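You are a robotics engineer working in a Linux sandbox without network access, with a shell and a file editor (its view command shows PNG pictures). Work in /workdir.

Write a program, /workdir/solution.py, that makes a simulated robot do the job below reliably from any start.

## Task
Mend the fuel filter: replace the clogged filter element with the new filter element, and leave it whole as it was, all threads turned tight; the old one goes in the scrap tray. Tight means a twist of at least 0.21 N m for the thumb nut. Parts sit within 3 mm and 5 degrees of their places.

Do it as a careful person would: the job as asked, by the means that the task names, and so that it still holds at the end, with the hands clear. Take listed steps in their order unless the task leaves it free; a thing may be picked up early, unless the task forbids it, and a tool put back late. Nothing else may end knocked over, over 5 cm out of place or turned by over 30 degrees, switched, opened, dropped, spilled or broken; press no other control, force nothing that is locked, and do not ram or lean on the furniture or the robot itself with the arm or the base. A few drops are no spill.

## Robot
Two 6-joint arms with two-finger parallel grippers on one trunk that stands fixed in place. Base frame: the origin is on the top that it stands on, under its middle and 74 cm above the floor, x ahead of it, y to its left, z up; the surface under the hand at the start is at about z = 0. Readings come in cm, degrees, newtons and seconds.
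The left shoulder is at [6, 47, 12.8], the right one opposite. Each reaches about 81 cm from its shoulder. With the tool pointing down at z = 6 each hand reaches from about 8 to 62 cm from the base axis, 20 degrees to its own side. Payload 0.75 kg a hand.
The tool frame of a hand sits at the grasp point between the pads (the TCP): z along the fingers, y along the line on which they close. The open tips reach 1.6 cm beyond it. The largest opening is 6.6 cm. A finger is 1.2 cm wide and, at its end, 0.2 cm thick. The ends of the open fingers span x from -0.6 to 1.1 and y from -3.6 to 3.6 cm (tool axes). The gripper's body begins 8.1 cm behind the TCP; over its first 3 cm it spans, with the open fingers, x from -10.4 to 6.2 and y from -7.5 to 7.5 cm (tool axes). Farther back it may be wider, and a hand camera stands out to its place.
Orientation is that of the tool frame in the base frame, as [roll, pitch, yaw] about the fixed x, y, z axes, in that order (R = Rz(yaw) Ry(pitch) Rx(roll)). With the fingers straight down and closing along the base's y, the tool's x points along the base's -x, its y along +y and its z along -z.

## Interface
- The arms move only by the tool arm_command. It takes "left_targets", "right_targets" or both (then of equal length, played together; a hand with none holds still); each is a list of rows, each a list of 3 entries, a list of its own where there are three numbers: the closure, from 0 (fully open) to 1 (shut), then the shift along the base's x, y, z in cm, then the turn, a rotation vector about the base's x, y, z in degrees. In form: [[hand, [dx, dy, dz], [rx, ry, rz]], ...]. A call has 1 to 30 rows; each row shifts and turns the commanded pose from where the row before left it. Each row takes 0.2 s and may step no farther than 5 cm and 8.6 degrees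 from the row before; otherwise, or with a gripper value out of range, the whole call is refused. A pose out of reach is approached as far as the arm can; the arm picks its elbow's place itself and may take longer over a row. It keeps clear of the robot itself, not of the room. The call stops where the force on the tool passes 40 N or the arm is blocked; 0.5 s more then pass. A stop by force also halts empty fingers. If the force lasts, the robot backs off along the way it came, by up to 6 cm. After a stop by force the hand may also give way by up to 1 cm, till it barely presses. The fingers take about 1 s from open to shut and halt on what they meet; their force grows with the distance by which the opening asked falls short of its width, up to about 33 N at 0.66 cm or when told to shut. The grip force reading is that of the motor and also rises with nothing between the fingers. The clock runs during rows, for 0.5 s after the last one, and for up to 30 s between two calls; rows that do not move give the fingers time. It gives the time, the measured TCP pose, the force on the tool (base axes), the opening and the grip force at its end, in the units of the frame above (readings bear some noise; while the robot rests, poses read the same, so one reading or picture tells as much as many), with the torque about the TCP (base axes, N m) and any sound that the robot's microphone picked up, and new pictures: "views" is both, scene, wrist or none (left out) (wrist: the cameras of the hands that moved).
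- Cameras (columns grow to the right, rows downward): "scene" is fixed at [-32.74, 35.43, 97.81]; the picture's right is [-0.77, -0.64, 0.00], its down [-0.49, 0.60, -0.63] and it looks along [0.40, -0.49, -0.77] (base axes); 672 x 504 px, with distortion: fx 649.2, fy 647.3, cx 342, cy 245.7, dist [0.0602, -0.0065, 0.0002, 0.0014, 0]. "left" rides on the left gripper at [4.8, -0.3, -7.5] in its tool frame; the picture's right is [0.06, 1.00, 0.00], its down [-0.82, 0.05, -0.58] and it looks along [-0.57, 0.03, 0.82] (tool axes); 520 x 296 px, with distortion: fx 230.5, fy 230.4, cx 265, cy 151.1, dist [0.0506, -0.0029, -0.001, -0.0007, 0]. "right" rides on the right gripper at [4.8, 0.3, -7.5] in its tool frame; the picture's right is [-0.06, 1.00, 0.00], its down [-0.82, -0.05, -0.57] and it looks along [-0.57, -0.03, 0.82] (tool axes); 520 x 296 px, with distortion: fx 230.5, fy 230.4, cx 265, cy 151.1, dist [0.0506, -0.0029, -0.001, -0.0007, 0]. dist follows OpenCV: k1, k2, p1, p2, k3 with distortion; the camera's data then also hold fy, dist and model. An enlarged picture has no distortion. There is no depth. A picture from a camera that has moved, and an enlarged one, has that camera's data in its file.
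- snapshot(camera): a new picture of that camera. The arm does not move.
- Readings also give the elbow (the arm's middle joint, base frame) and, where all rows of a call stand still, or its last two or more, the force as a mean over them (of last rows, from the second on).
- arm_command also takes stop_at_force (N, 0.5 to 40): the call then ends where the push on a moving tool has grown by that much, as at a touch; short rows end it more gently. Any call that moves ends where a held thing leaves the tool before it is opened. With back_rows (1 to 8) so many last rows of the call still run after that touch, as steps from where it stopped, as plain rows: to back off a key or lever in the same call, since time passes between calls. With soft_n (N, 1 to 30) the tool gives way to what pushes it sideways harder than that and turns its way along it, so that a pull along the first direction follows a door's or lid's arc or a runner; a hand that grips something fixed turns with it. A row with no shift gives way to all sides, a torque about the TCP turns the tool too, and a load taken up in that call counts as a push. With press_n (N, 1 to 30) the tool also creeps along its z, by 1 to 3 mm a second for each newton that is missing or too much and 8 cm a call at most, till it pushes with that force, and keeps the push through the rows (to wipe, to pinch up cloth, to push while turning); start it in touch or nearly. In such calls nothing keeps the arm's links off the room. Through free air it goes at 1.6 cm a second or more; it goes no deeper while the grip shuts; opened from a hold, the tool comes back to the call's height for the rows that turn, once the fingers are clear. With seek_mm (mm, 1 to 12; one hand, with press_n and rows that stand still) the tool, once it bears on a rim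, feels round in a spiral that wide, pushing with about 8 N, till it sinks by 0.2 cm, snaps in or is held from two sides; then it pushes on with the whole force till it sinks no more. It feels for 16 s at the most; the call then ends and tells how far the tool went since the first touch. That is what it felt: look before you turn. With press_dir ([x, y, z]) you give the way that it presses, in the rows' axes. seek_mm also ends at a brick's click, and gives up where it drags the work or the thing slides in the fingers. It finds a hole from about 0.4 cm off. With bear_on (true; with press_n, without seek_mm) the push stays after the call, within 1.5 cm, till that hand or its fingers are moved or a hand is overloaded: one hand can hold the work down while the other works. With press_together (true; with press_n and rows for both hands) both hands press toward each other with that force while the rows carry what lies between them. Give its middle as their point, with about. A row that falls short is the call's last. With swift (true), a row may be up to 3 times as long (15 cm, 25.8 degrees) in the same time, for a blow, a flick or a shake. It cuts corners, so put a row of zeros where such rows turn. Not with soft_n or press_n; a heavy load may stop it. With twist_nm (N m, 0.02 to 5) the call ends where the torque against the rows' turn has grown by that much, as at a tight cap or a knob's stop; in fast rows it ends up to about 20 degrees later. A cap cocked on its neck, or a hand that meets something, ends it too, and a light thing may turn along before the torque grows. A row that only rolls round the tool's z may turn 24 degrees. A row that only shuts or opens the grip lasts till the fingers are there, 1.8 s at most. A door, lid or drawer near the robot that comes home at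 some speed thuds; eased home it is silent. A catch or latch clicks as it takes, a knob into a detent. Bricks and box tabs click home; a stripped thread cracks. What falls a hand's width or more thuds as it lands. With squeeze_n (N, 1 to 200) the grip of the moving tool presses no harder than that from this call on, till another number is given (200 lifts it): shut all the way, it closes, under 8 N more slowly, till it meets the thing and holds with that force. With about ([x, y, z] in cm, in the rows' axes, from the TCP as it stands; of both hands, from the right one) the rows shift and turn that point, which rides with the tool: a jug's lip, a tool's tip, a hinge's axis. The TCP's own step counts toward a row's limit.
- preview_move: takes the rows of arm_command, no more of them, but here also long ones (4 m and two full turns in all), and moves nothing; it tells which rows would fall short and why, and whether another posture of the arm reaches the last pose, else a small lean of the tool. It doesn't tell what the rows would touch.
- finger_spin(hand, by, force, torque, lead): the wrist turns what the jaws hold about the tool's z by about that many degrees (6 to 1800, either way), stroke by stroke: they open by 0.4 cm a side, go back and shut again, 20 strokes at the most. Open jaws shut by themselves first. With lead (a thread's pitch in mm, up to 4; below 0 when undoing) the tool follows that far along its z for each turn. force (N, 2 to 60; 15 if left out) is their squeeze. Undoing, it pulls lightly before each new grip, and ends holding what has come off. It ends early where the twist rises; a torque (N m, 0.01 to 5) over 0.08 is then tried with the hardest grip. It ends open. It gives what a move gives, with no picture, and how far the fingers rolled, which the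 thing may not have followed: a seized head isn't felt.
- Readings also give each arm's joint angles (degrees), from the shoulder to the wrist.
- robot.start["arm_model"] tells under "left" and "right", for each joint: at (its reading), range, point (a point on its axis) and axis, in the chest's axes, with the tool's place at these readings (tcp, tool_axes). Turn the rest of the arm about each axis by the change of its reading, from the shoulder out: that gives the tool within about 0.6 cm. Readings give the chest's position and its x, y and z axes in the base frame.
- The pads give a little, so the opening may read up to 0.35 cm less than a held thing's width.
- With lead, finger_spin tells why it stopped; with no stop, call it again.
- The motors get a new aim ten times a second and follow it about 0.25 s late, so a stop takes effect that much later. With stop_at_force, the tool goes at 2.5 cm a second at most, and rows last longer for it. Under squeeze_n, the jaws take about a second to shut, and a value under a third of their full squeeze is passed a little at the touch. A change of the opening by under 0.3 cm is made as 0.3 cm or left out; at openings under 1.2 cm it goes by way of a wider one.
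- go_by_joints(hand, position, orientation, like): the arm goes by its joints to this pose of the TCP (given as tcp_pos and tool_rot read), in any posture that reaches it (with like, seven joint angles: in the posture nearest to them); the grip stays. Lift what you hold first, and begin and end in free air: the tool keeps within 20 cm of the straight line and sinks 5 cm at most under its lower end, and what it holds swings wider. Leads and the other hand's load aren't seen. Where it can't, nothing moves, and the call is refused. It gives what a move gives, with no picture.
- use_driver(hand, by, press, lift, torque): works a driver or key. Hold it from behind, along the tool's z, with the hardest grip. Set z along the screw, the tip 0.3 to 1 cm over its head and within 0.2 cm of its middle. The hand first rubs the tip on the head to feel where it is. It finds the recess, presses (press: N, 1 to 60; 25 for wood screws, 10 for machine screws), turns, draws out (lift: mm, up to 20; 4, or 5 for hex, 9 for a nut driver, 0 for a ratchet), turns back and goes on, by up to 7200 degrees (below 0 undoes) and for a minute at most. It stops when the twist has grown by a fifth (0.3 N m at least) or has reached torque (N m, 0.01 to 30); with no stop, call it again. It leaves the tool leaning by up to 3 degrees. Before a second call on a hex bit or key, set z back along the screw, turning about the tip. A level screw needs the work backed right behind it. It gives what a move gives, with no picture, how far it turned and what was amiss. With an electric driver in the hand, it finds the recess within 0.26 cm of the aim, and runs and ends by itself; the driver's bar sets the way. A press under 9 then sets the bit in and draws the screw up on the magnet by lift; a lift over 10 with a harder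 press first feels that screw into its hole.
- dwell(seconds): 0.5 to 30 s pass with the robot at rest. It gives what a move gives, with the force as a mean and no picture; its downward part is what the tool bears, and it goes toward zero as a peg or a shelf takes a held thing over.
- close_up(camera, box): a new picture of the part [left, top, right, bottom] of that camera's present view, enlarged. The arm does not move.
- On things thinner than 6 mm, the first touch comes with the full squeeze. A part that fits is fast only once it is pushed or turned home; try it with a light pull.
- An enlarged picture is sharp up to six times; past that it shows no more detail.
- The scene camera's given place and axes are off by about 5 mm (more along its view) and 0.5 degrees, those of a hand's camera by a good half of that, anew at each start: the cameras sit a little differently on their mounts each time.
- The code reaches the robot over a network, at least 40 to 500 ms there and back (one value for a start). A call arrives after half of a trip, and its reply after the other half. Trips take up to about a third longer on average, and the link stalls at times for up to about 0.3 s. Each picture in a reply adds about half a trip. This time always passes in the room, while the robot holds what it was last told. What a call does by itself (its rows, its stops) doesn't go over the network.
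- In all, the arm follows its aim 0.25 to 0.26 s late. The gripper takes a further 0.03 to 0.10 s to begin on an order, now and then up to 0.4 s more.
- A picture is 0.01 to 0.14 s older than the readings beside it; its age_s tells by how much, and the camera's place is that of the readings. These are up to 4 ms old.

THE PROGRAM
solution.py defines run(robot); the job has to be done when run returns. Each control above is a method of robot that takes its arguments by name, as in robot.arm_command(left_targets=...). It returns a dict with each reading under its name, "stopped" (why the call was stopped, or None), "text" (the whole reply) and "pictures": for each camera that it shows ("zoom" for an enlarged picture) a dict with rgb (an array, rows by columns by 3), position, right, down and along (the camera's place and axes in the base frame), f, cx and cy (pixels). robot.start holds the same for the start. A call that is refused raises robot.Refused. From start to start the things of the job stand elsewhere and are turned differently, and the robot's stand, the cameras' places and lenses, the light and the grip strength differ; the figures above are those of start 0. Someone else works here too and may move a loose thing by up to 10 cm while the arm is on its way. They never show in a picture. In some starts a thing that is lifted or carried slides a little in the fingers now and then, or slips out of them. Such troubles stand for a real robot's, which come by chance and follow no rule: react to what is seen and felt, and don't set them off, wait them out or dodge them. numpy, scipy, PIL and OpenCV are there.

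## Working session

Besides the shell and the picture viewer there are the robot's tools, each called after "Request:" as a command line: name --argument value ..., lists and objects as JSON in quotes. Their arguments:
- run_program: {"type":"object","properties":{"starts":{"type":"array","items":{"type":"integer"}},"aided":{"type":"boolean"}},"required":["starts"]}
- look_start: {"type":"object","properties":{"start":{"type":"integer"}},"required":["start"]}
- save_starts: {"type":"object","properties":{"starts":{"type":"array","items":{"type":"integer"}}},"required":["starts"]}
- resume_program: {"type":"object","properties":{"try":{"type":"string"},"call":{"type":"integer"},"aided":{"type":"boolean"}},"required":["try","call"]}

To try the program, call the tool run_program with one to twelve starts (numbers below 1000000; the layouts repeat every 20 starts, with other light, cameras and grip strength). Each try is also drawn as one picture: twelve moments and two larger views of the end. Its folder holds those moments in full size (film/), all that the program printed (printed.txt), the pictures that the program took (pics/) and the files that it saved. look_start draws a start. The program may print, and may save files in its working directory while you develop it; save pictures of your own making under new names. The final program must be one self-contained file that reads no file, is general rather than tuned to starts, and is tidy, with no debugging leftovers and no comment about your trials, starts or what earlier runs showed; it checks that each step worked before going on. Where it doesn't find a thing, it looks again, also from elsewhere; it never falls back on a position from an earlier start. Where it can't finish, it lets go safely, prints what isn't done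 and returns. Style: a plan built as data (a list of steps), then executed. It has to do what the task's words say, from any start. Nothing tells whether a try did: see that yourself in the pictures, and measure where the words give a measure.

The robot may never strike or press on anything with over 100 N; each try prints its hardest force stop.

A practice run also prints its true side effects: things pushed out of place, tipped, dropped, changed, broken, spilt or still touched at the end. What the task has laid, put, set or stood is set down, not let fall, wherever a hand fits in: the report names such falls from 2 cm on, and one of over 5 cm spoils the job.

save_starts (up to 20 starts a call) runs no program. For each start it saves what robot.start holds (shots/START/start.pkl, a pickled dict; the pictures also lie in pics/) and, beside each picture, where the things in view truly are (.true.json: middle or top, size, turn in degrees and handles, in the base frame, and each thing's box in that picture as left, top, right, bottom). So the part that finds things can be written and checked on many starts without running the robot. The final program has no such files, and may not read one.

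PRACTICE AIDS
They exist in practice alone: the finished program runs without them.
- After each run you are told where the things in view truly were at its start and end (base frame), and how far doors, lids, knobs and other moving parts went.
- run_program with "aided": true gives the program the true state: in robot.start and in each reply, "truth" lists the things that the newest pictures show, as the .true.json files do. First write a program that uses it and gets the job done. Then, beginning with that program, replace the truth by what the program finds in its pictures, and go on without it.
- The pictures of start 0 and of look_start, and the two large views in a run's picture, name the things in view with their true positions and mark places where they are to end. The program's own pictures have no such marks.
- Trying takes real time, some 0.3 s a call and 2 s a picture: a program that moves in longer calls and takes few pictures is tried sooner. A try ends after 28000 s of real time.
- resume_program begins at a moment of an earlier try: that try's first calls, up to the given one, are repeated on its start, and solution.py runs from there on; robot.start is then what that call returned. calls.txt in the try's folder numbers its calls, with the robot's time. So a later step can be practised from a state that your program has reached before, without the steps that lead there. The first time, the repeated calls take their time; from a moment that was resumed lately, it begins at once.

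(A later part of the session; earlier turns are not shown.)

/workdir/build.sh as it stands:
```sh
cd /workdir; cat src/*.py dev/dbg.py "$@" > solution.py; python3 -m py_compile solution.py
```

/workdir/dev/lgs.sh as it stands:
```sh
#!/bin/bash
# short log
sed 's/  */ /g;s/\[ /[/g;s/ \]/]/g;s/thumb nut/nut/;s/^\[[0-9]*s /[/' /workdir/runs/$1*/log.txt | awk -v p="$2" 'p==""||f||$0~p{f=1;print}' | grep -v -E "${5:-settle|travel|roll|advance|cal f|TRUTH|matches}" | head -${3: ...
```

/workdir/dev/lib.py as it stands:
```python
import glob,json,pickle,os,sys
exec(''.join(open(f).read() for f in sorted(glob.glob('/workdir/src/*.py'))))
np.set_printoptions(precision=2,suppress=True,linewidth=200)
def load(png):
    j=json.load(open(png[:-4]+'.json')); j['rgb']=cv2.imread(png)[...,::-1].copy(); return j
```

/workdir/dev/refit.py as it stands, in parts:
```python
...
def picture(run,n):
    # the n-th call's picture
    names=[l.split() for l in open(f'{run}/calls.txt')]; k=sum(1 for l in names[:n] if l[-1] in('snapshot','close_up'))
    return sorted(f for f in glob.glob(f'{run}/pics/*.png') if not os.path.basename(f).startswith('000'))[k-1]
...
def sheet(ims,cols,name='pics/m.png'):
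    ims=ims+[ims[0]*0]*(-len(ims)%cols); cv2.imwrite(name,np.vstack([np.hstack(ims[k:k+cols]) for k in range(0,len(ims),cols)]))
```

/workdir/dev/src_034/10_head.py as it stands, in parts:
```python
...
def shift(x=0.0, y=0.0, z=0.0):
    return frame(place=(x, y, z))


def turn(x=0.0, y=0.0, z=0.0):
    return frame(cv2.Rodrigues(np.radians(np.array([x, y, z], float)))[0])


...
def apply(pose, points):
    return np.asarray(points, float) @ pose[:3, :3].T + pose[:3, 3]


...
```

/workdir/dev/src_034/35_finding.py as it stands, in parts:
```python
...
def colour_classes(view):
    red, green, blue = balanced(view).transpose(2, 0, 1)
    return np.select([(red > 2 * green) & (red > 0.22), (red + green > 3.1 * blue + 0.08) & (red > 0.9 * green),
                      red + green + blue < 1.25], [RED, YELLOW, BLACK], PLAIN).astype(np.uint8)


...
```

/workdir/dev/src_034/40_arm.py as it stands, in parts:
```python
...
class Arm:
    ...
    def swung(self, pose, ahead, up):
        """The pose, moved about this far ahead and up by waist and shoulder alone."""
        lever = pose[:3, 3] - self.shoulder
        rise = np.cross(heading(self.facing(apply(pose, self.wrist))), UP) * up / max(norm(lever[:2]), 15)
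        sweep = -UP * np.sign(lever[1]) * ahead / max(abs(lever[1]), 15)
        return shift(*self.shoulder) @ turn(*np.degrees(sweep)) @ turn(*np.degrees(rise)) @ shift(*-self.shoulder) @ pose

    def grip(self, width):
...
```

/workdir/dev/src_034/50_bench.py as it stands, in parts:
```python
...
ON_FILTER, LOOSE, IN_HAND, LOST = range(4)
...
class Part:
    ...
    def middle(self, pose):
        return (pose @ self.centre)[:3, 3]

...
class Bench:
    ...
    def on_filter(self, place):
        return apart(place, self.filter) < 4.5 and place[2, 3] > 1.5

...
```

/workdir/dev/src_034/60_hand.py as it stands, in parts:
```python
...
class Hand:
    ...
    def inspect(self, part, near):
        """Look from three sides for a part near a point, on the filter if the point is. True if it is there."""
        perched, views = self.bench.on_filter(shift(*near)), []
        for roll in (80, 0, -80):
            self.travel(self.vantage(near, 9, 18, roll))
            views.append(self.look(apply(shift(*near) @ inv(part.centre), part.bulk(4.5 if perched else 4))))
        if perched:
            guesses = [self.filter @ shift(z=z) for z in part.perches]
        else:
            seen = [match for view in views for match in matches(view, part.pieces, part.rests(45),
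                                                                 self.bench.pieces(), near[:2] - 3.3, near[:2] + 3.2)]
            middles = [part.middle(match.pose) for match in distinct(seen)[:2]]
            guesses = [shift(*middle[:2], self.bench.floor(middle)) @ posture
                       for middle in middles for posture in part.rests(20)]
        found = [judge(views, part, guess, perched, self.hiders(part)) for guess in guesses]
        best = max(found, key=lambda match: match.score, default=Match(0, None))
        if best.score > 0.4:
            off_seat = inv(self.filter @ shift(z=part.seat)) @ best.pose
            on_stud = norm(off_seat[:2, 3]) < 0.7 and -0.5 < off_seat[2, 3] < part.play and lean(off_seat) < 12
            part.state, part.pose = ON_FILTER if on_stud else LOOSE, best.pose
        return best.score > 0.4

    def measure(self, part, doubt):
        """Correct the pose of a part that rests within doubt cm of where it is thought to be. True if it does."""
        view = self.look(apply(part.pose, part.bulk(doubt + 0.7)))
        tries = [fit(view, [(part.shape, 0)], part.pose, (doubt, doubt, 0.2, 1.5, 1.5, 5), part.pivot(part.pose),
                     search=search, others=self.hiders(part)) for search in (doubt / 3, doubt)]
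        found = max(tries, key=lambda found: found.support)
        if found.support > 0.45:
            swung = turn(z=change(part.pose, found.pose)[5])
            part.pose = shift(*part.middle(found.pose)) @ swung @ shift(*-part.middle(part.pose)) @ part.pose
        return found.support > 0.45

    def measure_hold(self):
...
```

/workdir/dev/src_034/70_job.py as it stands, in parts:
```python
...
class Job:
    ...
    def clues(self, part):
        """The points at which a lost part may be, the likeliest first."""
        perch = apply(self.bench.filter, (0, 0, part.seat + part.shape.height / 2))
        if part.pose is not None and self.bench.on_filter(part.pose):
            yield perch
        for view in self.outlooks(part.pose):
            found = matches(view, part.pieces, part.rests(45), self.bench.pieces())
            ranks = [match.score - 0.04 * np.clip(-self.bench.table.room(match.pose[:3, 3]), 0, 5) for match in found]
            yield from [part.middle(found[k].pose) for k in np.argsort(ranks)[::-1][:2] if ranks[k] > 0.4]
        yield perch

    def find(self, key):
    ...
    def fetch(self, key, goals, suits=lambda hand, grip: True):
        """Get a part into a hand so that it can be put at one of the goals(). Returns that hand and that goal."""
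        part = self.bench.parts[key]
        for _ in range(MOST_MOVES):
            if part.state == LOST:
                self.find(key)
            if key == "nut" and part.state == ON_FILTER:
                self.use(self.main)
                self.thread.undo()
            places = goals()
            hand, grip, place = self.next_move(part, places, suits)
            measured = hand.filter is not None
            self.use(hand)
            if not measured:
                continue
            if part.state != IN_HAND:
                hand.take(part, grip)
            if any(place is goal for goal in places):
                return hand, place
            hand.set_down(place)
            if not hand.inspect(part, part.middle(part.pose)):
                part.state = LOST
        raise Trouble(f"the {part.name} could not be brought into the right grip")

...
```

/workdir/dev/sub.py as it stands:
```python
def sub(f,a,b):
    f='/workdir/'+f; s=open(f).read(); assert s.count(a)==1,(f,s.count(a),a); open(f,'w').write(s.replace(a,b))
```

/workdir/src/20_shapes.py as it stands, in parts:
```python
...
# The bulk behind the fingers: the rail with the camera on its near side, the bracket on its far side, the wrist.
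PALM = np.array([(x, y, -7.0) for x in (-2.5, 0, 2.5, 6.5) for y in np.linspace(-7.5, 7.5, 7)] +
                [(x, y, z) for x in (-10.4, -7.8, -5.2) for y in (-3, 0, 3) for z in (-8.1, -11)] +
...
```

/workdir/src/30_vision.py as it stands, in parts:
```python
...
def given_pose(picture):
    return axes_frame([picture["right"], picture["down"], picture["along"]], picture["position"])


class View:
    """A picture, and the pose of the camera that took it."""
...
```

```bash
cd /workdir && python3 - <<'E'
exec(open('dev/sub.py').read())
sub('src/20_shapes.py','''PALM = np.array([(x, y, -7.0) for x in (-2.5, 0, 2.5, 6.5) for y in np.linspace(-7.5, 7.5, 7)] +''',
'''PALM = np.array([(x, y, z) for x in (-2.5, 0, 2.5, 6.5) for y in np.linspace(-7.5, 7.5, 7) for z in (-7, -11)] +''')
sub('src/60_hand.py','''        perched, views = self.bench.on_filter(shift(*near)), []
''','''        part.state, perched, views = LOST, self.bench.on_filter(shift(*near)), []
''')
sub('src/60_hand.py','''        if found.support > 0.45:
            swung =''','''        if found.support > 0.38:
            swung =''')
sub('src/60_hand.py','''        return found.support > 0.45
''','''        return found.support > 0.38
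''')
sub('src/70_job.py','''            if not hand.inspect(part, part.middle(part.pose)):
                part.state = LOST
''','''            hand.inspect(part, part.middle(part.pose))
''')
sub('src/70_job.py','''        """The points at which a lost part may be, the likeliest first."""
        perch = apply(self.bench.filter, (0, 0, part.seat + part.shape.height / 2))
''','''        """The points at which a lost part may be. Those far behind the filter come last: the board there shows it."""
        perch, behind = apply(self.bench.filter, (0, 0, part.seat + part.shape.height / 2)), []
''')
sub('src/70_job.py','''            yield from [part.middle(found[k].pose) for k in np.argsort(ranks)[::-1][:2] if ranks[k] > 0.4]
        yield perch
''','''            points = [part.middle(found[k].pose) for k in np.argsort(ranks)[::-1] if ranks[k] > 0.4]
            behind += [point for point in points if point[0] > perch[0] + 14][:2]
            yield from [point for point in points if point[0] <= perch[0] + 14][:2]
        yield perch
        yield from behind
''')
sub('src/40_arm.py','''        return shift(*self.shoulder) @ turn(*np.degrees(sweep)) @ turn(*np.degrees(rise)) @ shift(*-self.shoulder) @ pose
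''','''        rotation = turn(*np.degrees(sweep)) @ turn(*np.degrees(rise))
        return shift(*self.shoulder) @ rotation @ shift(*-self.shoulder) @ pose
''')
E
cat src/*.py | awk 'length>120{print NR": "$0}'; dev/mk.sh "- nut:180 cover:90 new:90" "0 1 3" "5 19 8" 230
```

```text
== 
0 687s leaflet 9.0 pole 0.0 cpu 8 calr (0,-21) r0 (26,-20) r20 (15,10) r0 r0 r0
1 748s leaflet 9.0 pole 0.0 cpu 9 call calr (15,16) l0 (14,2) l0 (30,28) r20 l0 l0
3 682s leaflet 9.0 pole 0.0 cpu 8 calr (15,-26) r0 (27,-32) r20 (30,8) r0 r0 r0
5 703s leaflet 9.0 pole 0.0 cpu 8 calr (22,-30) r0 (-2,-18) r10 (20,4) r0 r0 r0
19 746s leaflet 9.0 pole 0.0 cpu 9 call (26,15) l0 (0,18) calr r10 (10,-18) l0 l0 l0
8 684s leaflet 9.0 pole 0.0 cpu 8 calr (9,-26) r0 (0,-21) r20 (15,10) r0 r0 r0
== nut:180
0 845s leaflet 0.5 pole 0.0 cpu 19 calr DROP(18,-20,6) r-130 (4,-30)L90 r50 (26,-20) r0 (0,-21) r20 (15,10) r0 r0 r0
1 994s leaflet 4.8 pole 0.0 cpu 23 call calr DROP(41,1,10) l140 (15,17)L90 l50 (14,2) l0 (15,16) l0 (30,28) r20 l0 l0
3 811s leaflet 9.0 pole 0.0 cpu 19 calr DROP(9,-27,-150) r-130 (26,-38)L90 r-40 (15,-26) r0 (27,-32) r20 (30,8) r0 r0 r0
5 835s leaflet -12.6 pole 0.0 cpu 19 calr DROP(30,-1,103) r-130 (22,-40)L90 r-40 (18,-30) r0 (-2,-18) r10 (20,4) r0 r0 r0
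19 922s leaflet 9.0 pole 0.0 cpu 28 call DROP(25,7,-30) calr r140 (27,-14)L90 l-40 (26,15) l0 (0,18) r10 (10,-18) l0 l0 l0
8 834s leaflet -11.6 pole 1.7 cpu 20 calr DROP(25,6,158) r-130 (-2,-31)L90 r50 (9,-26) r0 (0,-21) r20 (15,10) r0 r0 r0
== cover:90
0 970s leaflet 9.0 pole 0.0 cpu 19 calr (0,-21) r0 DROP(29,-22,30) r140 (-5,-28)L90 r60 (26,-20) r20 (15,10) r0 r0 r0
1 434s leaflet 9.0 pole 0.0 cpu 29 call calr (15,16) l0 DROP(41,1,10) [no hand can move the cover] [no hand can move the cover] [no hand can move the cover] [no hand can move the cover] [no hand can move the cover] [Not done: set 
3 755s leaflet 6.1 pole 0.0 cpu 13 calr (15,-26) r0 DROP(9,-27,-150) r-50 (27,-32) r20 (30,8) r0 r0 r0
5 771s leaflet 9.0 pole 0.0 cpu 13 calr (22,-30) r0 DROP(8,-35,147) r40 (-2,-18) r10 (20,4) r0 r0 r0
19 277s leaflet 9.0 pole 0.0 cpu 23 call (26,15) l0 DROP(25,7,-30) [no hand can move the cover] [no hand can move the cover] [no hand can move the cover] [no hand can move the cover] [no hand can move the cover] [Not done: set the
8 750s leaflet 2.1 pole 0.0 cpu 13 calr (9,-26) r0 DROP(-2,-23,152) r50 (24,-3) r20 (15,10) r0 r0 r0
== new:90
0 1011s leaflet -4.5 pole 0.9 cpu 20 calr (0,-21) r0 (26,-20) r20 (15,10) DROP(29,-22,30) r80 (3,-34)L90 r60 (-8,-16) r0 r0 r0
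1 544s leaflet 9.0 pole 0.0 cpu 26 call calr (15,16) l0 (14,2) l0 (30,28) DROP(41,1,10) [no hand can move the new element] [no hand can move the new element] [no hand can move the new element] [no hand can move the new element] [n
3 805s leaflet 5.3 pole 0.0 cpu 14 calr (15,-26) r0 (27,-32) r20 (30,8) DROP(9,-27,-150) r-50 (24,-44) r0 r0 r0
5 828s leaflet 1.9 pole 0.0 cpu 13 calr (22,-30) r0 (-2,-18) r10 (20,4) DROP(30,-1,103) r60 (27,-24) r0 r0 r0
19 935s leaflet 9.0 pole 0.0 cpu 20 call (26,15) l0 (0,18) calr r10 (10,-18) DROP(25,7,-30) l90 (22,21)L90 l-40 (6,30) l0 l0 l0
8 372s leaflet 9.0 pole 0.0 cpu 25 calr (9,-26) r0 (0,-21) r20 (15,10) DROP(-2,-23,152) [no hand can move the new element] [no hand can move the new element] [no hand can move the new element] [no hand can move the new element] [n
```

```bash
cd /workdir && ./build.sh
```

```text
(no output)
```

Request:
run_program --starts '[210,211,212,213,214,215,216,217,218,219,200,201]' --aided true

```text
start 210: the program ran to its end; ended at 752 s after 513 calls; force stops 0; side effects: none; picture: runs/035_start210/film.png
truly, at the start (base frame, cm): new filter element middle [28.4, -13.1, 4.1], turned 98.0 degrees; filter cover middle [27.0, 5.0, 9.7], turned -90.0 degrees; thumb nut middle [27.0, 5.0, 13.5], turned -90.0 degrees; scrap top [30.0, 26.0, 0.4], turned -90.0 degrees; scrap tray middle [30.0, 26.0, 1.8], turned -90.0 degrees; valve pack middle [29.4, 41.0, 1.1], turned 180.0 degrees; leaflet middle [58.3, 1.5, 13.3], turned -95.0 degrees; duct tape middle [59.0, -50.0, 2.4], turned -30.0 degrees; ball bearing middle [3.4, 9.0, 0.7], turned -97.0 degrees
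truly, at the end (base frame, cm): filter cover middle [27.0, 5.0, 9.7], turned -93.0 degrees; thumb nut middle [27.0, 5.0, 13.5], turned 60.0 degrees; clogged filter element middle [29.9, 24.2, 4.5], turned -130.0 degrees; scrap top [30.1, 25.9, 0.4], turned -90.0 degrees; valve pack middle [29.4, 41.0, 1.1], turned 180.0 degrees; scrap tray middle [30.1, 25.9, 1.8], turned -90.0 degrees; duct tape middle [59.0, -50.0, 2.4], turned -30.0 degrees
Done: the filter is whole and tight with the new element, and the old one is in the scrap tray.

start 211: the program ran to its end; ended at 798 s after 513 calls; force stops 0; side effects: none; picture: runs/035_start211/film.png
truly, at the start (base frame, cm): new filter element middle [36.9, -11.9, 4.1], turned 90.0 degrees; filter cover middle [27.0, 5.0, 9.7], turned -90.0 degrees; thumb nut middle [27.0, 5.0, 13.5], turned -90.0 degrees; scrap top [30.0, 26.0, 0.4], turned -90.0 degrees; scrap tray middle [30.0, 26.0, 1.8], turned -90.0 degrees; valve pack middle [29.4, 41.0, 1.1], turned 180.0 degrees; leaflet middle [58.4, 8.2, 13.3], turned -86.0 degrees; ball bearing middle [3.4, 9.0, 0.7], turned -97.0 degrees
truly, at the end (base frame, cm): new filter element middle [27.0, 5.0, 5.9], turned 112.0 degrees; filter cover middle [27.0, 5.0, 9.7], turned -96.0 degrees; thumb nut middle [27.0, 5.0, 13.5], turned 56.0 degrees; clogged filter element middle [30.4, 24.3, 4.5], turned -85.0 degrees; scrap top [30.0, 26.0, 0.4], turned -90.0 degrees; valve pack middle [29.4, 41.0, 1.1], turned 180.0 degrees; scrap tray middle [30.0, 26.0, 1.8], turned -90.0 degrees; duct tape middle [59.0, -50.0, 2.4], turned -30.0 degrees
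put the new element in: the new element slipped out of the fingers
Done: the filter is whole and tight with the new element, and the old one is in the scrap tray.

start 212: the program ran to its end; ended at 787 s after 493 calls; force stops 0; side effects: none; picture: runs/035_start212/film.png
truly, at the start (base frame, cm): new filter element middle [22.3, -18.3, 4.1], turned -85.0 degrees; filter cover middle [27.0, 5.0, 9.7], turned -90.0 degrees; thumb nut middle [27.0, 5.0, 13.5], turned -90.0 degrees; scrap top [30.0, 26.0, 0.4], turned -90.0 degrees; scrap tray middle [30.0, 26.0, 1.8], turned -90.0 degrees; leaflet middle [54.0, 6.6, 13.3], turned -101.0 degrees; valve pack middle [29.4, 41.0, 1.1], turned 180.0 degrees; duct tape middle [59.0, -50.0, 2.4], turned -30.0 degrees; ball bearing middle [3.4, 9.0, 0.7], turned -97.0 degrees
truly, at the end (base frame, cm): new filter element middle [27.0, 5.0, 5.9], turned -78.0 degrees; filter cover middle [27.0, 4.9, 9.7], turned -97.0 degrees; thumb nut middle [27.0, 5.0, 13.5], turned 61.0 degrees; clogged filter element middle [30.0, 24.1, 4.5], turned -100.0 degrees; scrap top [30.0, 26.0, 0.4], turned -90.0 degrees; valve pack middle [29.4, 41.0, 1.1], turned 180.0 degrees; scrap tray middle [30.0, 26.0, 1.8], turned -90.0 degrees; duct tape middle [59.0, -50.0, 2.4], turned -30.0 degrees
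Done: the filter is whole and tight with the new element, and the old one is in the scrap tray.

start 213: the program ran to its end; ended at 1079 s after 584 calls; force stops 0; side effects: none; picture: runs/035_start213/film.png
truly, at the start (base frame, cm): new filter element middle [21.4, -22.8, 4.1], turned 126.0 degrees; filter cover middle [12.0, -10.0, 9.7], turned -90.0 degrees; thumb nut middle [12.0, -10.0, 13.5], turned -90.0 degrees; scrap top [15.0, 11.0, 0.4], turned -90.0 degrees; leaflet middle [42.2, -13.7, 13.3], turned -102.0 degrees; duct tape middle [44.0, -65.0, 2.4], turned -30.0 degrees; valve pack middle [14.4, 26.0, 1.1], turned 180.0 degrees
truly, at the end (base frame, cm): filter cover middle [12.1, -10.0, 9.7], turned -87.0 degrees; thumb nut middle [12.0, -10.0, 13.5], turned 54.0 degrees; clogged filter element middle [15.2, 10.9, 4.5], turned -89.0 degrees; scrap top [15.0, 11.0, 0.4], turned -90.0 degrees; duct tape middle [44.0, -65.0, 2.4], turned -30.0 degrees; valve pack middle [14.4, 26.0, 1.1], turned 180.0 degrees; leaflet middle [42.2, -13.7, 13.3], turned -102.0 degrees
put the new element in: the new element slipped out of the fingers
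put the new element in: the new element slipped out of the fingers
Done: the filter is whole and tight with the new element, and the old one is in the scrap tray.

start 214: the program ran to its end; ended at 745 s after 500 calls; force stops 0; side effects: none; picture: runs/035_start214/film.png
truly, at the start (base frame, cm): new filter element middle [6.1, -21.2, 4.1], turned 93.0 degrees; filter cover middle [12.0, -10.0, 9.7], turned -90.0 degrees; thumb nut middle [12.0, -10.0, 13.5], turned -90.0 degrees; scrap top [15.0, 11.0, 0.4], turned -90.0 degrees; duct tape middle [44.0, -65.0, 2.4], turned -30.0 degrees; leaflet middle [41.7, -3.5, 13.3], turned -99.0 degrees; valve pack middle [14.4, 26.0, 1.1], turned 180.0 degrees
truly, at the end (base frame, cm): filter cover middle [12.0, -10.0, 9.7], turned -86.0 degrees; thumb nut middle [12.0, -10.0, 13.5], turned -170.0 degrees; clogged filter element middle [14.9, 9.2, 4.5], turned -88.0 degrees; scrap top [15.0, 11.1, 0.4], turned -90.0 degrees; duct tape middle [44.0, -65.0, 2.4], turned -30.0 degrees; valve pack middle [14.4, 26.0, 1.1], turned 180.0 degrees
Done: the filter is whole and tight with the new element, and the old one is in the scrap tray.

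start 215: the program ran to its end; ended at 807 s after 467 calls; force stops 0; side effects: none; picture: runs/035_start215/film.png
truly, at the start (base frame, cm): new filter element middle [15.2, -23.4, 4.1], turned -105.0 degrees; filter cover middle [12.0, -10.0, 9.7], turned -90.0 degrees; thumb nut middle [12.0, -10.0, 13.5], turned -90.0 degrees; scrap top [15.0, 11.0, 0.4], turned -90.0 degrees; leaflet middle [39.0, -15.6, 13.3], turned -88.0 degrees; valve pack middle [14.4, 26.0, 1.1], turned 180.0 degrees
truly, at the end (base frame, cm): filter cover middle [12.1, -10.0, 9.7], turned -83.0 degrees; thumb nut middle [12.0, -10.0, 13.5], turned 54.0 degrees; clogged filter element middle [14.8, 12.6, 4.5], turned -87.0 degrees; scrap top [15.0, 11.1, 0.4], turned -90.0 degrees; duct tape middle [44.0, -65.0, 2.4], turned -30.0 degrees; valve pack middle [14.4, 26.0, 1.1], turned 180.0 degrees; leaflet middle [39.0, -15.6, 13.3], turned -88.0 degrees
Done: the filter is whole and tight with the new element, and the old one is in the scrap tray.

start 216: the program ran to its end; ended at 625 s after 218 calls; force stops 6, the hardest at 47 N; side effects: none; picture: runs/035_start216/film.png
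truly, at the start (base frame, cm): new filter element middle [10.9, -24.4, 4.1], turned -32.0 degrees; filter cover middle [12.0, -10.0, 9.7], turned -90.0 degrees; thumb nut middle [12.0, -10.0, 13.5], turned -90.0 degrees; scrap top [15.0, 11.0, 0.4], turned -90.0 degrees; duct tape middle [44.0, -65.0, 2.4], turned -30.0 degrees; valve pack middle [14.4, 26.0, 1.1], turned 180.0 degrees
truly, at the end (base frame, cm): new filter element middle [10.9, -24.4, 4.1], turned -32.0 degrees; filter cover middle [12.0, -10.0, 9.7], turned -90.0 degrees; thumb nut middle [12.0, -10.0, 13.5], turned -90.0 degrees; scrap top [15.0, 11.0, 0.4], turned -90.0 degrees; duct tape middle [44.0, -65.0, 2.4], turned -30.0 degrees; valve pack middle [14.4, 26.0, 1.1], turned 180.0 degrees
find the new element: the right arm was stopped
find the new element: the left arm was stopped
find the new element: the left arm was stopped
find the new element: the right arm was stopped
find the new element: the right arm was stopped
find the new element: the left arm was stopped
Not done: find the new element; unscrew the thumb nut; set the thumb nut aside; set the cover aside; put the clogged element in the scrap tray; put the new element in; put the cover on; start the thumb nut on its thread; turn the thumb nut tight

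start 217: the program ran to its end; ended at 737 s after 456 calls; force stops 0; side effects: none; picture: runs/035_start217/film.png
truly, at the start (base frame, cm): new filter element middle [15.6, -22.6, 4.1], turned 147.0 degrees; filter cover middle [27.0, -15.0, 9.7], turned -90.0 degrees; thumb nut middle [27.0, -15.0, 13.5], turned -90.0 degrees; scrap top [30.0, 6.0, 0.4], turned -90.0 degrees; valve pack middle [29.4, 21.0, 1.1], turned 180.0 degrees; leaflet middle [52.8, -8.5, 13.3], turned -94.0 degrees
truly, at the end (base frame, cm): filter cover middle [27.0, -15.0, 9.7], turned -84.0 degrees; thumb nut middle [27.0, -15.0, 13.5], turned 58.0 degrees; clogged filter element middle [30.0, 6.2, 4.5], turned -67.0 degrees; scrap top [30.0, 6.0, 0.4], turned -90.0 degrees; valve pack middle [29.4, 21.0, 1.1], turned 180.0 degrees
Done: the filter is whole and tight with the new element, and the old one is in the scrap tray.

start 218: the program ran to its end; ended at 747 s after 489 calls; force stops 0; side effects: none; picture: runs/035_start218/film.png
truly, at the start (base frame, cm): new filter element middle [20.5, -26.0, 4.1], turned -40.0 degrees; filter cover middle [12.0, -10.0, 9.7], turned -90.0 degrees; thumb nut middle [12.0, -10.0, 13.5], turned -90.0 degrees; scrap top [15.0, 11.0, 0.4], turned -90.0 degrees; leaflet middle [40.5, -1.3, 13.3], turned -101.0 degrees; duct tape middle [44.0, -65.0, 2.4], turned -30.0 degrees; valve pack middle [14.4, 26.0, 1.1], turned 180.0 degrees
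truly, at the end (base frame, cm): filter cover middle [12.0, -10.0, 9.7], turned -83.0 degrees; thumb nut middle [12.0, -10.0, 13.5], turned 60.0 degrees; clogged filter element middle [14.9, 10.6, 4.5], turned -104.0 degrees; scrap top [15.0, 11.0, 0.4], turned -90.0 degrees; duct tape middle [44.0, -65.0, 2.4], turned -30.0 degrees; valve pack middle [14.4, 26.0, 1.1], turned 180.0 degrees
put the new element in: the new element is not where it was
Done: the filter is whole and tight with the new element, and the old one is in the scrap tray.

start 219: the program ran to its end; ended at 1177 s after 634 calls; force stops 0; side effects: none; picture: runs/035_start219/film.png
truly, at the start (base frame, cm): new filter element middle [11.2, 18.9, 4.1], turned -102.0 degrees; filter cover middle [13.0, 5.0, 9.7], turned 90.0 degrees; thumb nut middle [13.0, 5.0, 13.5], turned 90.0 degrees; scrap top [10.0, -16.0, 0.4], turned 90.0 degrees; valve pack middle [10.6, -31.0, 1.1], turned 0.0 degrees; ball bearing middle [36.6, 1.0, 0.7], turned 83.0 degrees
truly, at the end (base frame, cm): new filter element middle [13.0, 5.0, 5.9], turned -99.0 degrees; filter cover middle [12.9, 5.0, 9.7], turned 85.0 degrees; thumb nut middle [13.0, 5.0, 13.5], turned -136.0 degrees; clogged filter element middle [9.8, -14.5, 4.5], turned 97.0 degrees; scrap top [10.0, -15.8, 0.4], turned 90.0 degrees; valve pack middle [10.6, -31.0, 1.1], turned 0.0 degrees
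set the thumb nut aside: the thumb nut slipped out of the fingers
set the thumb nut aside: the thumb nut slipped out of the fingers
put the clogged element in the scrap tray: the clogged element slipped out of the fingers
Done: the filter is whole and tight with the new element, and the old one is in the scrap tray.

start 200: the program ran to its end; ended at 778 s after 524 calls; force stops 0; side effects: none; picture: runs/035_start200/film.png
truly, at the start (base frame, cm): new filter element middle [12.9, -23.5, 4.1], turned -125.0 degrees; filter cover middle [12.0, -10.0, 9.7], turned -90.0 degrees; thumb nut middle [12.0, -10.0, 13.5], turned -90.0 degrees; scrap top [15.0, 11.0, 0.4], turned -90.0 degrees; duct tape middle [44.0, -65.0, 2.4], turned -30.0 degrees; valve pack middle [14.4, 26.0, 1.1], turned 180.0 degrees
truly, at the end (base frame, cm): filter cover middle [12.0, -10.0, 9.7], turned -86.0 degrees; thumb nut middle [12.0, -10.0, 13.5], turned 54.0 degrees; clogged filter element middle [14.9, 9.2, 4.5], turned -134.0 degrees; duct tape middle [44.0, -65.0, 2.4], turned -30.0 degrees; valve pack middle [14.4, 26.0, 1.1], turned 180.0 degrees
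put the new element in: the new element is not where it was
Done: the filter is whole and tight with the new element, and the old one is in the scrap tray.

start 201: the program ran to its end; ended at 881 s after 473 calls; force stops 0; side effects: none; picture: runs/035_start201/film.png
truly, at the start (base frame, cm): new filter element middle [37.2, -13.5, 4.1], turned -56.0 degrees; filter cover middle [27.0, 5.0, 9.7], turned -90.0 degrees; thumb nut middle [27.0, 5.0, 13.5], turned -90.0 degrees; scrap top [30.0, 26.0, 0.4], turned -90.0 degrees; scrap tray middle [30.0, 26.0, 1.8], turned -90.0 degrees; valve pack middle [29.4, 41.0, 1.1], turned 180.0 degrees; leaflet middle [59.1, -1.5, 13.3], turned -94.0 degrees; ball bearing middle [3.4, 9.0, 0.7], turned -97.0 degrees
truly, at the end (base frame, cm): new filter element middle [27.0, 5.0, 5.9], turned -36.0 degrees; filter cover middle [27.0, 5.0, 9.7], turned -97.0 degrees; thumb nut middle [27.0, 5.0, 13.5], turned 56.0 degrees; clogged filter element middle [29.6, 27.8, 4.5], turned -66.0 degrees; valve pack middle [29.4, 41.0, 1.1], turned 180.0 degrees; scrap tray middle [30.0, 26.0, 1.8], turned -90.0 degrees; duct tape middle [59.0, -50.0, 2.4], turned -30.0 degrees
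put the new element in: the new element is not where it was
Done: the filter is whole and tight with the new element, and the old one is in the scrap tray.
```

```bash
cd /workdir && dev/lgs.sh 035_start216 'find the scrap' 50 220 'settle|roll|advance|cal f'; dev/lgs.sh 035_start214 'start the' 14 200 'settle|travel|roll|cal f'; grep roll runs/035_start214/log.txt | tail -5 | cut -c1-170
```

```text
[#22] ===== find the scrap tray
[#24] travel right [28.02 -47.01 32.] tilt 0 j6 -1 err [0.06 0.07 -0.22 0.1 0.39 0.51]
[#25] matches [(0.86, [13.8, 11.7]), (0.53, [13.8, 7.2]), (0.4, [8.4, 11.4])]
[#25] ===== find the new element
[#26] matches [(0.32, [10.2, -24.0]), (0.29, [-0.6, 7.8]), (0.29, [0.1, 32.8])]
[#27] travel left [10.15 23.36 31.] tilt 0 j6 0 err [0.05 -0.28 -0.22 0.21 0.03 -0.13]
[#28] matches [(0.34, [8.5, -3.6]), (0.33, [32.2, -4.5]), (0.29, [8.8, -42.8])]
[#29] travel left [21.41 28.61 31.] tilt 0 j6 0 err [-0.13 -0.04 0.31 -0.52 -0.44 -0.37]
[#30] matches [(0.27, [47.0, 24.1]), (0.27, [22.7, 4.3]), (0.27, [23.8, -8.9])]
[#31] travel left [-2.23 24.44 31.] tilt 0 j6 0 err [-0.08 -0.07 -0.61 1.19 -0.23 -0.19]
[#32] matches [(0.31, [-0.9, -8.1]), (0.26, [48.2, -59.9]), (0.25, [-10.8, -50.9])]
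[#34] travel left [28.53 38.78 31.] tilt 0 j6 0 err [-0.04 0.08 0.25 -0.09 -0.82 -0.16]
[#35] matches [(0.29, [13.6, 17.4]), (0.27, [57.0, 1.6]), (0.27, [13.6, 12.9])]
[#36] travel left [28.53 55.2 31.] tilt 0 j6 0 err [0.1 0.15 -0.09 -0.03 0.11 -0.2]
[#37] matches [(0.29, [54.7, 25.5]), (0.28, [61.1, 18.7]), (0.26, [61.7, 46.0])]
[#38] travel left [27.98 46.99 32.] tilt 0 j6 0 err [-0.27 -0.06 -0.27 -0.2 0.12 0.3]
[#39] travel right [10.19 -23.37 31.] tilt 0 j6 0 err [-0.1 0.62 0.07 0.25 0.18 -0.25]
[#40] matches [(0.41, [9.9, -24.3]), (0.31, [45.7, 43.0]), (0.29, [25.3, -9.6])]
[#41] travel right [21.45 -28.62 31.] tilt 0 j6 0 err [-0.22 -0.15 0.06 -0.19 -0.08 0.15]
[#42] matches [(0.29, [29.3, 4.3]), (0.28, [5.2, -27.5]), (0.26, [55.9, -41.0])]
[#43] travel right [-2.19 -24.45 31.] tilt 0 j6 0 err [-0.31 0.41 -0.34 -0.72 -0.28 0.35]
[#44] matches [(0.35, [9.6, -24.3]), (0.31, [-3.0, 7.2]), (0.31, [25.9, -9.6])]
[#46] travel right [28.57 -38.8 31.] tilt 0 j6 -1 err [-0.53 -0.04 -0.14 -0.1 0.2 0.69]
[#47] matches [(0.28, [55.3, -72.0]), (0.27, [57.6, -7.1]), (0.26, [28.9, -6.2])]
[#48] travel right [28.57 -55.22 31.] tilt 0 j6 0 err [0.21 -0.01 -0.11 0.17 0.21 -0.04]
[#49] matches [(0.25, [57.1, -51.2]), (0.24, [55.6, -24.9]), (0.22, [62.0, -29.9])]
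[#50] travel right [28.02 -47.01 32.] tilt 0 j6 0 err [-0.11 -0.09 -0. 0.18 0.05 -0.86]
[#53] travel left [47.34 39.7 31.] tilt 0 j6 1 err [-0.79 0.32 0.92 0.11 0.09 0.79]
[#54] matches [(0.29, [55.6, 6.0]), (0.29, [57.6, 19.3]), (0.29, [62.3, 21.4])]
[#55] travel left [35.68 17.29 31.] tilt 0 j6 0 err [-0.1 0.08 -0.39 0.69 0.55 0.]
[#56] matches [(0.29, [58.3, 39.4]), (0.26, [57.7, 13.0]), (0.25, [64.1, 19.9])]
[#57] travel left [13.27 5.63 31.] tilt 0 j6 0 err [-0.06 -0.04 0.03 0.04 0.1 -0.07]
[#58] matches [(0.46, [11.7, -23.1]), (0.37, [8.8, -4.5]), (0.31, [-7.2, -3.0])]
[#59] travel left [27.98 46.99 32.] tilt 0 j6 0 err [-0.19 0.17 0.14 0.11 -0.09 0.01]
[#60] STOPPED arm_command stopped in row 16 (right hand): the force on the tool passed its limit at 40 N (the readings are from after the stop); the commanded pose is now the measured one
[#60] PRINT find the new element: the right arm was stopped
[#61] travel right [28.02 -47.01 32.] tilt 0 j6 -1 err [-0.07 0.11 -0.24 0.06 0.07 0.62]
[#62] matches [(0.29, [-0.6, 7.8]), (0.29, [0.1, 32.8]), (0.28, [10.2, -24.3])]
[#63] travel left [10.15 23.36 31.] tilt 0 j6 0 err [-0.03 -0.18 0.05 0.41 0.09 0.21]
[#64] matches [(0.34, [8.2, -3.6]), (0.32, [32.2, -4.5]), (0.29, [8.5, -42.5])]
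[#65] travel left [21.41 28.61 31.] tilt 0 j6 0 err [-0.07 0.14 0.13 -0.25 0.02 -0.08]
[#66] matches [(0.28, [22.7, 4.6]), (0.27, [23.8, -8.9]), (0.27, [58.3, 45.4])]
[#67] travel left [-2.23 24.44 31.] tilt 0 j6 1 err [0.07 -0.02 -0.59 1.42 -0.69 0.81]
[#68] matches [(0.31, [-0.9, -8.1]), (0.26, [50.0, -59.0]), (0.26, [32.4, -11.3])]
[#70] travel left [28.53 38.78 31.] tilt 0 j6 0 err [-0. -0.07 0.45 -0.19 -0.56 -0.17]
[#71] matches [(0.28, [13.6, 17.4]), (0.27, [57.0, 1.3]), (0.26, [13.6, 12.6])]
[#72] travel left [28.53 55.2 31.] tilt 0 j6 0 err [-0.04 -0.15 0.29 0.04 -0.43 -0.3]
[#73] matches [(0.28, [61.1, 18.1]), (0.28, [56.1, 15.1]), (0.26, [55.0, 24.9])]
[#74] travel left [27.98 46.99 32.] tilt 0 j6 0 err [-0.19 0.01 0.25 -0.1 0.13 -0.19]
[#75] travel right [10.19 -23.37 31.] tilt 0 j6 0 err [-0.03 0.29 -0.04 -0.08 0.19 -0.23]
[#332] ===== start the nut on its thread
[#332] next move nut right grip tilt 0 w 3.1 to [12.33 -9.97 14.8] lean 0 to 0 goal cpu 0.5
[#336] measure nut 2.5 True (0.77, [-0.04, -0.09, -0.13, -0.59, 0.23, 0.0]) [19.44 -25.51 0.76] lean 0 to 0 true [19.0, -25.6, 0.9] tilt 0 yaw -109.0
[#338] measure nut 0.8 True (0.89, [0.01, 0.01, 0.11, -1.15, 0.84, 0.0]) [19.45 -25.5 0.87] lean 0 to 0 true [19.0, -25.6, 0.9] tilt 0 yaw -109.0
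[#345] advance -> None n 7 end [0.09 -0.03 0.03] Fz [0, 1, 2, 1, 0, 1, 2] Fxy [0.2 0.9]
[#346] measure nut 0.6 True (0.91, [-0.01, 0.02, 0.02, -0.95, 0.49, -0.0]) [19.44 -25.48 0.89] lean 0 to 0 true [19.0, -25.6, 0.9] tilt 0 yaw -109.0
[#352] closed nut 3.02 33.3
[#357] hold nut [0.83, 0.93, 0.9] d [-0.11 -0. 0.36 0.06 -1.96 0.01] [12.18 -9.78 16.16] lean 1 to 43 true [12.1, -9.6, 16.4] tilt 1 yaw 59.0
[#362] advance -> 0.27 n 3 end [0.01 -0.12 0.27] Fz [0, 1, 9] Fxy [-0.3 -1.6]
[#365] comes off False 15.72
[#365] ===== turn the nut tight
[#371] closed nut 3.08 33.1
[#376] closed nut 3.11 32.6
[#380] closed nut 3.02 32.9
[726s #490]   roll 2 j6 -77 [12.23 -9.98 14.86] lean [0.39 0.24] F [ 1.8  5.3 -0.6] Mz 0.31 w 3.11
[728s #491]   roll 2 j6 -74 [12.25 -9.98 14.86] lean [0.45 0.28] F [ 0.8  4.5 -0.4] Mz 0.23 w 3.08
[729s #492]   roll 2 j6 -73 [12.22 -9.97 14.86] lean [0.37 0.27] F [ 0.2  2.3 -1. ] Mz 0.17 w 3.08
[730s #493]   roll 2 j6 -70 [12.24 -9.97 14.87] lean [0.43 0.32] F [ 1.2  5.2 -0.1] Mz 0.12 w 3.05
[731s #494]   roll 8 j6 -63 [12.3  -9.97 14.88] lean [0.51 0.28] F [1.5 5.  1.2] Mz 0.46 w 3.02
```

View /workdir/runs/035_start216/film.png

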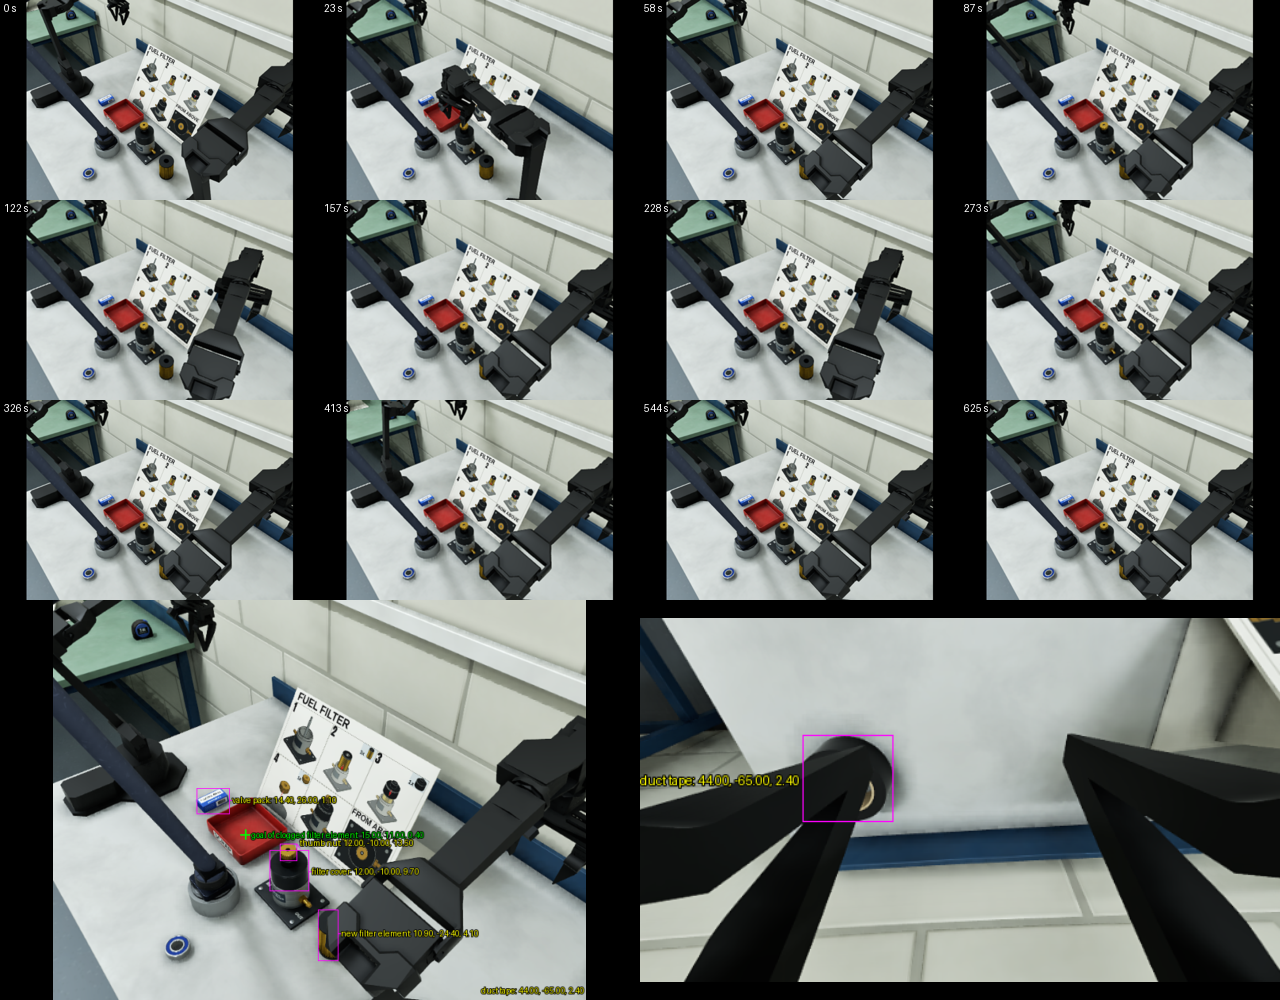

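```bash
cd /workdir && grep -B1 STOPPED runs/035_start216/log.txt | cut -c1-170; cat > dev/t5.py <<'E'
exec(open('/workdir/dev/refit.py').read())
run=sys.argv[1]; ims=[]
for n in sys.argv[2:]:
    p=load(picture(run,int(n))); v=View(p,given_pose(p)); c=colour_classes(v)
    pal=np.array([[200,200,200],[0,0,0],[0,200,255],[0,0,255],[255,0,0]],np.uint8)
    ims+=[cv2.resize(v.rgb[...,::-1],(520,296)),cv2.resize(pal[c],(520,296))]
sheet(ims,2)
E
python3 dev/t5.py runs/035_start216 26 40 44 58
```

```text
[157s #59]   travel left [27.98 46.99 32.  ] tilt 0 j6 0 err [-0.19  0.17  0.14  0.11 -0.09  0.01]
[160s #60] STOPPED arm_command stopped in row 16 (right hand): the force on the tool passed its limit at 40 N (the readings are from after the stop); the commanded pose i
--
[237s #86]   travel right [ 28.02 -47.01  32.  ] tilt 0 j6 0 err [ 0.03 -0.12  0.14  0.09 -0.49 -0.48]
[241s #87] STOPPED arm_command stopped in row 16 (left hand): the force on the tool passed its limit at 40 N (the readings are from after the stop); the commanded pose is
--
[318s #113]   travel right [ 28.02 -47.01  32.  ] tilt 0 j6 -1 err [ 0.15 -0.32  0.07  0.12 -0.41 -0.69]
[322s #114] STOPPED arm_command stopped in row 17 (left hand): the force on the tool passed its limit at 47 N (the readings are from after the stop); the commanded pose i
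--
[430s #151]   travel left [27.98 46.99 32.  ] tilt 0 j6 0 err [ 0.08  0.01 -0.11  0.24  0.18  0.21]
[434s #152] STOPPED arm_command stopped in row 17 (right hand): the force on the tool passed its limit at 40 N (the readings are from after the stop); the commanded pose 
--
[536s #187]   travel left [27.98 46.99 32.  ] tilt 0 j6 1 err [ 0.22 -0.09 -0.23  0.01 -0.1   0.4 ]
[540s #188] STOPPED arm_command stopped in row 16 (right hand): the force on the tool passed its limit at 40 N (the readings are from after the stop); the commanded pose 
--
[616s #214]   travel right [ 28.02 -47.01  32.  ] tilt 0 j6 0 err [-0.19  0.01 -0.13  0.36  0.36 -0.58]
[620s #215] STOPPED arm_command stopped in row 16 (left hand): the force on the tool passed its limit at 40 N (the readings are from after the stop); the commanded pose i
```

View /workdir/pics/m.png

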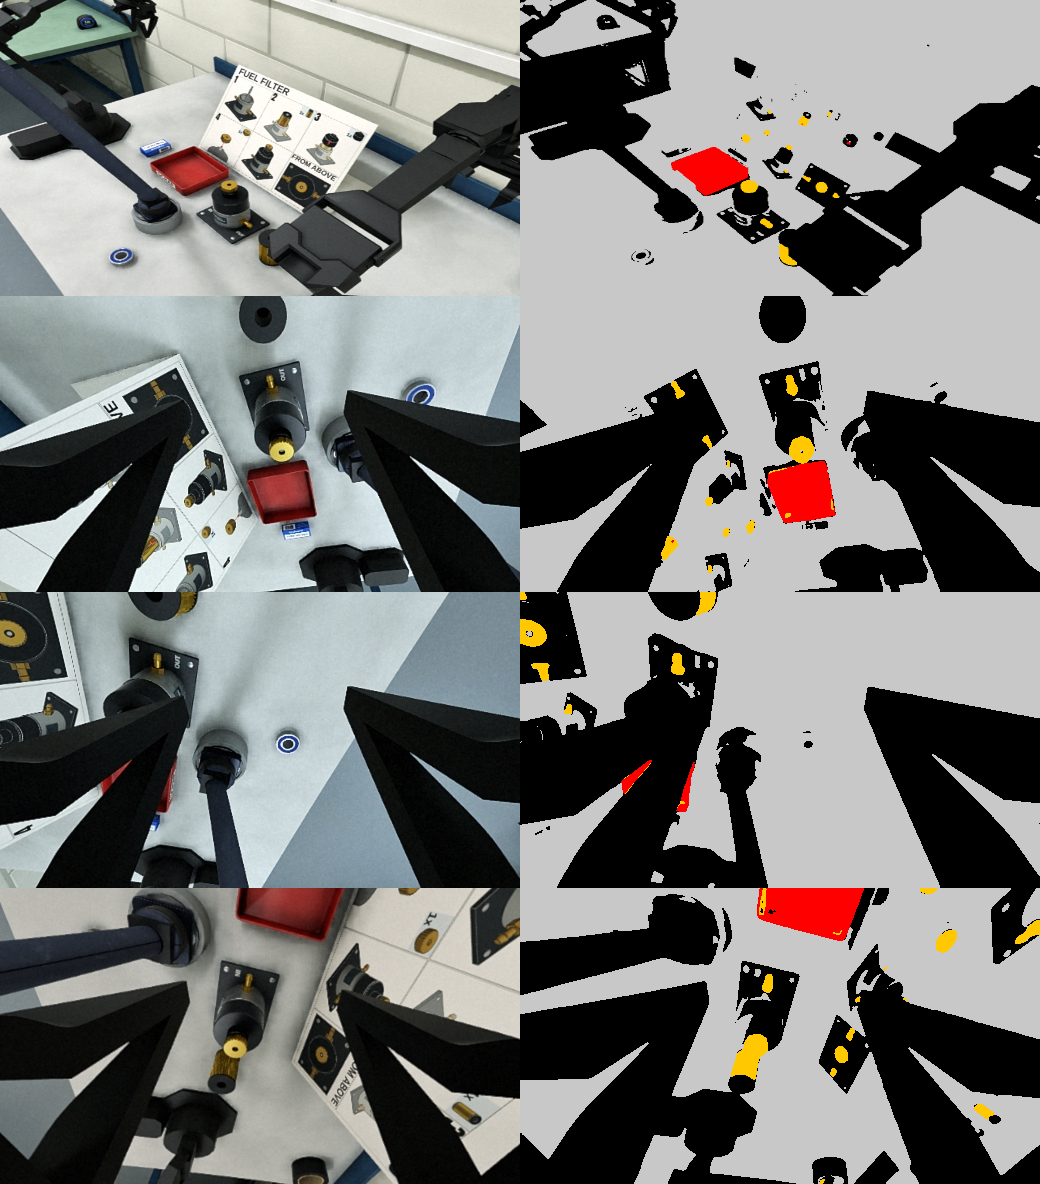

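```bash
cd /workdir && for r in runs/035_start21[0-57-9] runs/035_start20*; do echo $r $(awk '/turn the thumb nut tight/{f=1} f&&/ roll /' $r/log.txt | tail -12 | sed -E 's/.*roll (-?[0-9]+) j6 (-?[0-9]+).*Mz (-?[0-9.]+).*/\2:\3/' | tr '\n' ' '); done; awk '/start the thumb nut/{f=1} f&&/ roll /' runs/035_start214/log.txt | sed -E 's/.*roll (-?[0-9]+) j6 (-?[0-9]+) \[ *[-0-9.]+ +[-0-9.]+ +([-0-9.]+).*Mz (-?[0-9.]+).*/\2:\4/' | tr '\n' ' '
```

```text
runs/035_start210 88:0.03 80:0.01 72:0.06 64:0.1 56:0.06 48:0.05 40:0.08 32:0.07 24:0.07 16:0.07 9:0.23 7:0.46
runs/035_start211 8:0.17 6:0.25 4:0.28 2:0.29 0:0.24 -2:0.1 -10:0.31 -12:0.3 -14:0.31 -16:0.33 -18:0.37 -20:0.42
runs/035_start212 17:0.26 15:0.34 13:0.37 10:0.33 9:0.32 6:0.3 4:0.23 2:0.11 -6:0.31 -8:0.37 -10:0.38 -11:0.44
runs/035_start213 -98:0.06 -90:0.1 -82:0.08 -74:0.07 -66:0.07 -58:0.07 -50:0.08 -42:0.05 -34:0.07 -26:0.05 -18:0.11 -11:0.42
runs/035_start214 -96:0.06 -88:0.25 -86:0.26 -84:0.34 -83:0.35 -80:0.32 -78:0.29 -77:0.31 -74:0.23 -73:0.17 -70:0.12 -63:0.46
runs/035_start215 -96:0.03 -88:0.06 -80:0.07 -72:0.05 -64:0.02 -56:0.04 -48:0.07 -40:0.06 -32:0.04 -24:0.06 -16:0.12 -9:0.42
runs/035_start217 -96:0.06 -88:0.07 -80:0.09 -72:0.07 -64:0.07 -56:0.05 -48:0.02 -40:0.08 -32:0.03 -24:0.02 -17:0.14 -9:0.48
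runs/035_start218 -48:0.05 -40:0.09 -32:0.09 -24:0.05 -16:0.08 -9:0.19 -6:0.2 -4:0.1 4:0.25 5:0.28 7:0.33 9:0.44
runs/035_start219 55:0.07 48:0.04 39:0.06 31:0.06 24:0.06 15:0.08 7:0.12 -1:0.06 -8:0.3 -10:0.32 -12:0.36 -14:0.41
runs/035_start200 -48:0.03 -40:0.12 -32:0.05 -24:0.07 -16:0.04 -9:0.23 -6:0.18 -4:0.17 4:0.24 5:0.34 7:0.36 9:0.41
runs/035_start201 97:0.08 89:0.07 81:0.03 72:0.06 64:0.05 56:0.06 48:0.07 40:0.03 32:0.07 24:0.08 17:0.15 9:0.44
147:0.03 143:0.08 145:0.04 144:0.05 145:0.05 146:0.08 -136:0.06 -128:0.04 -120:0.06 -112:0.05 -104:0.05 -96:0.1 -88:0.03 -80:0.1 -72:0.08 -64:0.04 -56:0.06 -48:0.06 -40:0.1 -32:0.04 -24:0.06 -16:0.07 -8:0.05 0:0.04 8:0.07 16:0.04 24:0.03 32:0.08 40:0.08 48:0.06 55:0.08 64:0.0 72:0.06 80:0.05 88:0.06 96:0.08 103:0.07 112:0.05 120:0.05 128:0.06 135:0.08 143:0.05 151:0.09 -138:0.1 -129:0.07 -121:0.04 -113:0.07 -105:0.05 -97:0.06 -89:0.08 -81:0.05 -73:0.05 -65:0.05 -57:0.06 -49:0.1 -41:0.08 -33:0.06 -25:0.06 -17:0.03 -9:0.06 -1:0.05 7:0.05 15:0.05 23:0.06 31:0.07 39:0.09 47:0.03 55:0.06 63:0.07 71:0.06 79:0.02 87:0.04 95:0.04 103:0.06 111:0.05 119:0.07 127:0.07 135:0.07 143:0.08 151:0.07 -136:0.1 -128:0.06 -120:0.06 -112:0.05 -104:0.06 -96:0.06 -88:0.25 -86:0.26 -84:0.34 -83:0.35 -80:0.32 -78:0.29 -77:0.31 -74:0.23 -73:0.17 -70:0.12 -63:0.46 
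```

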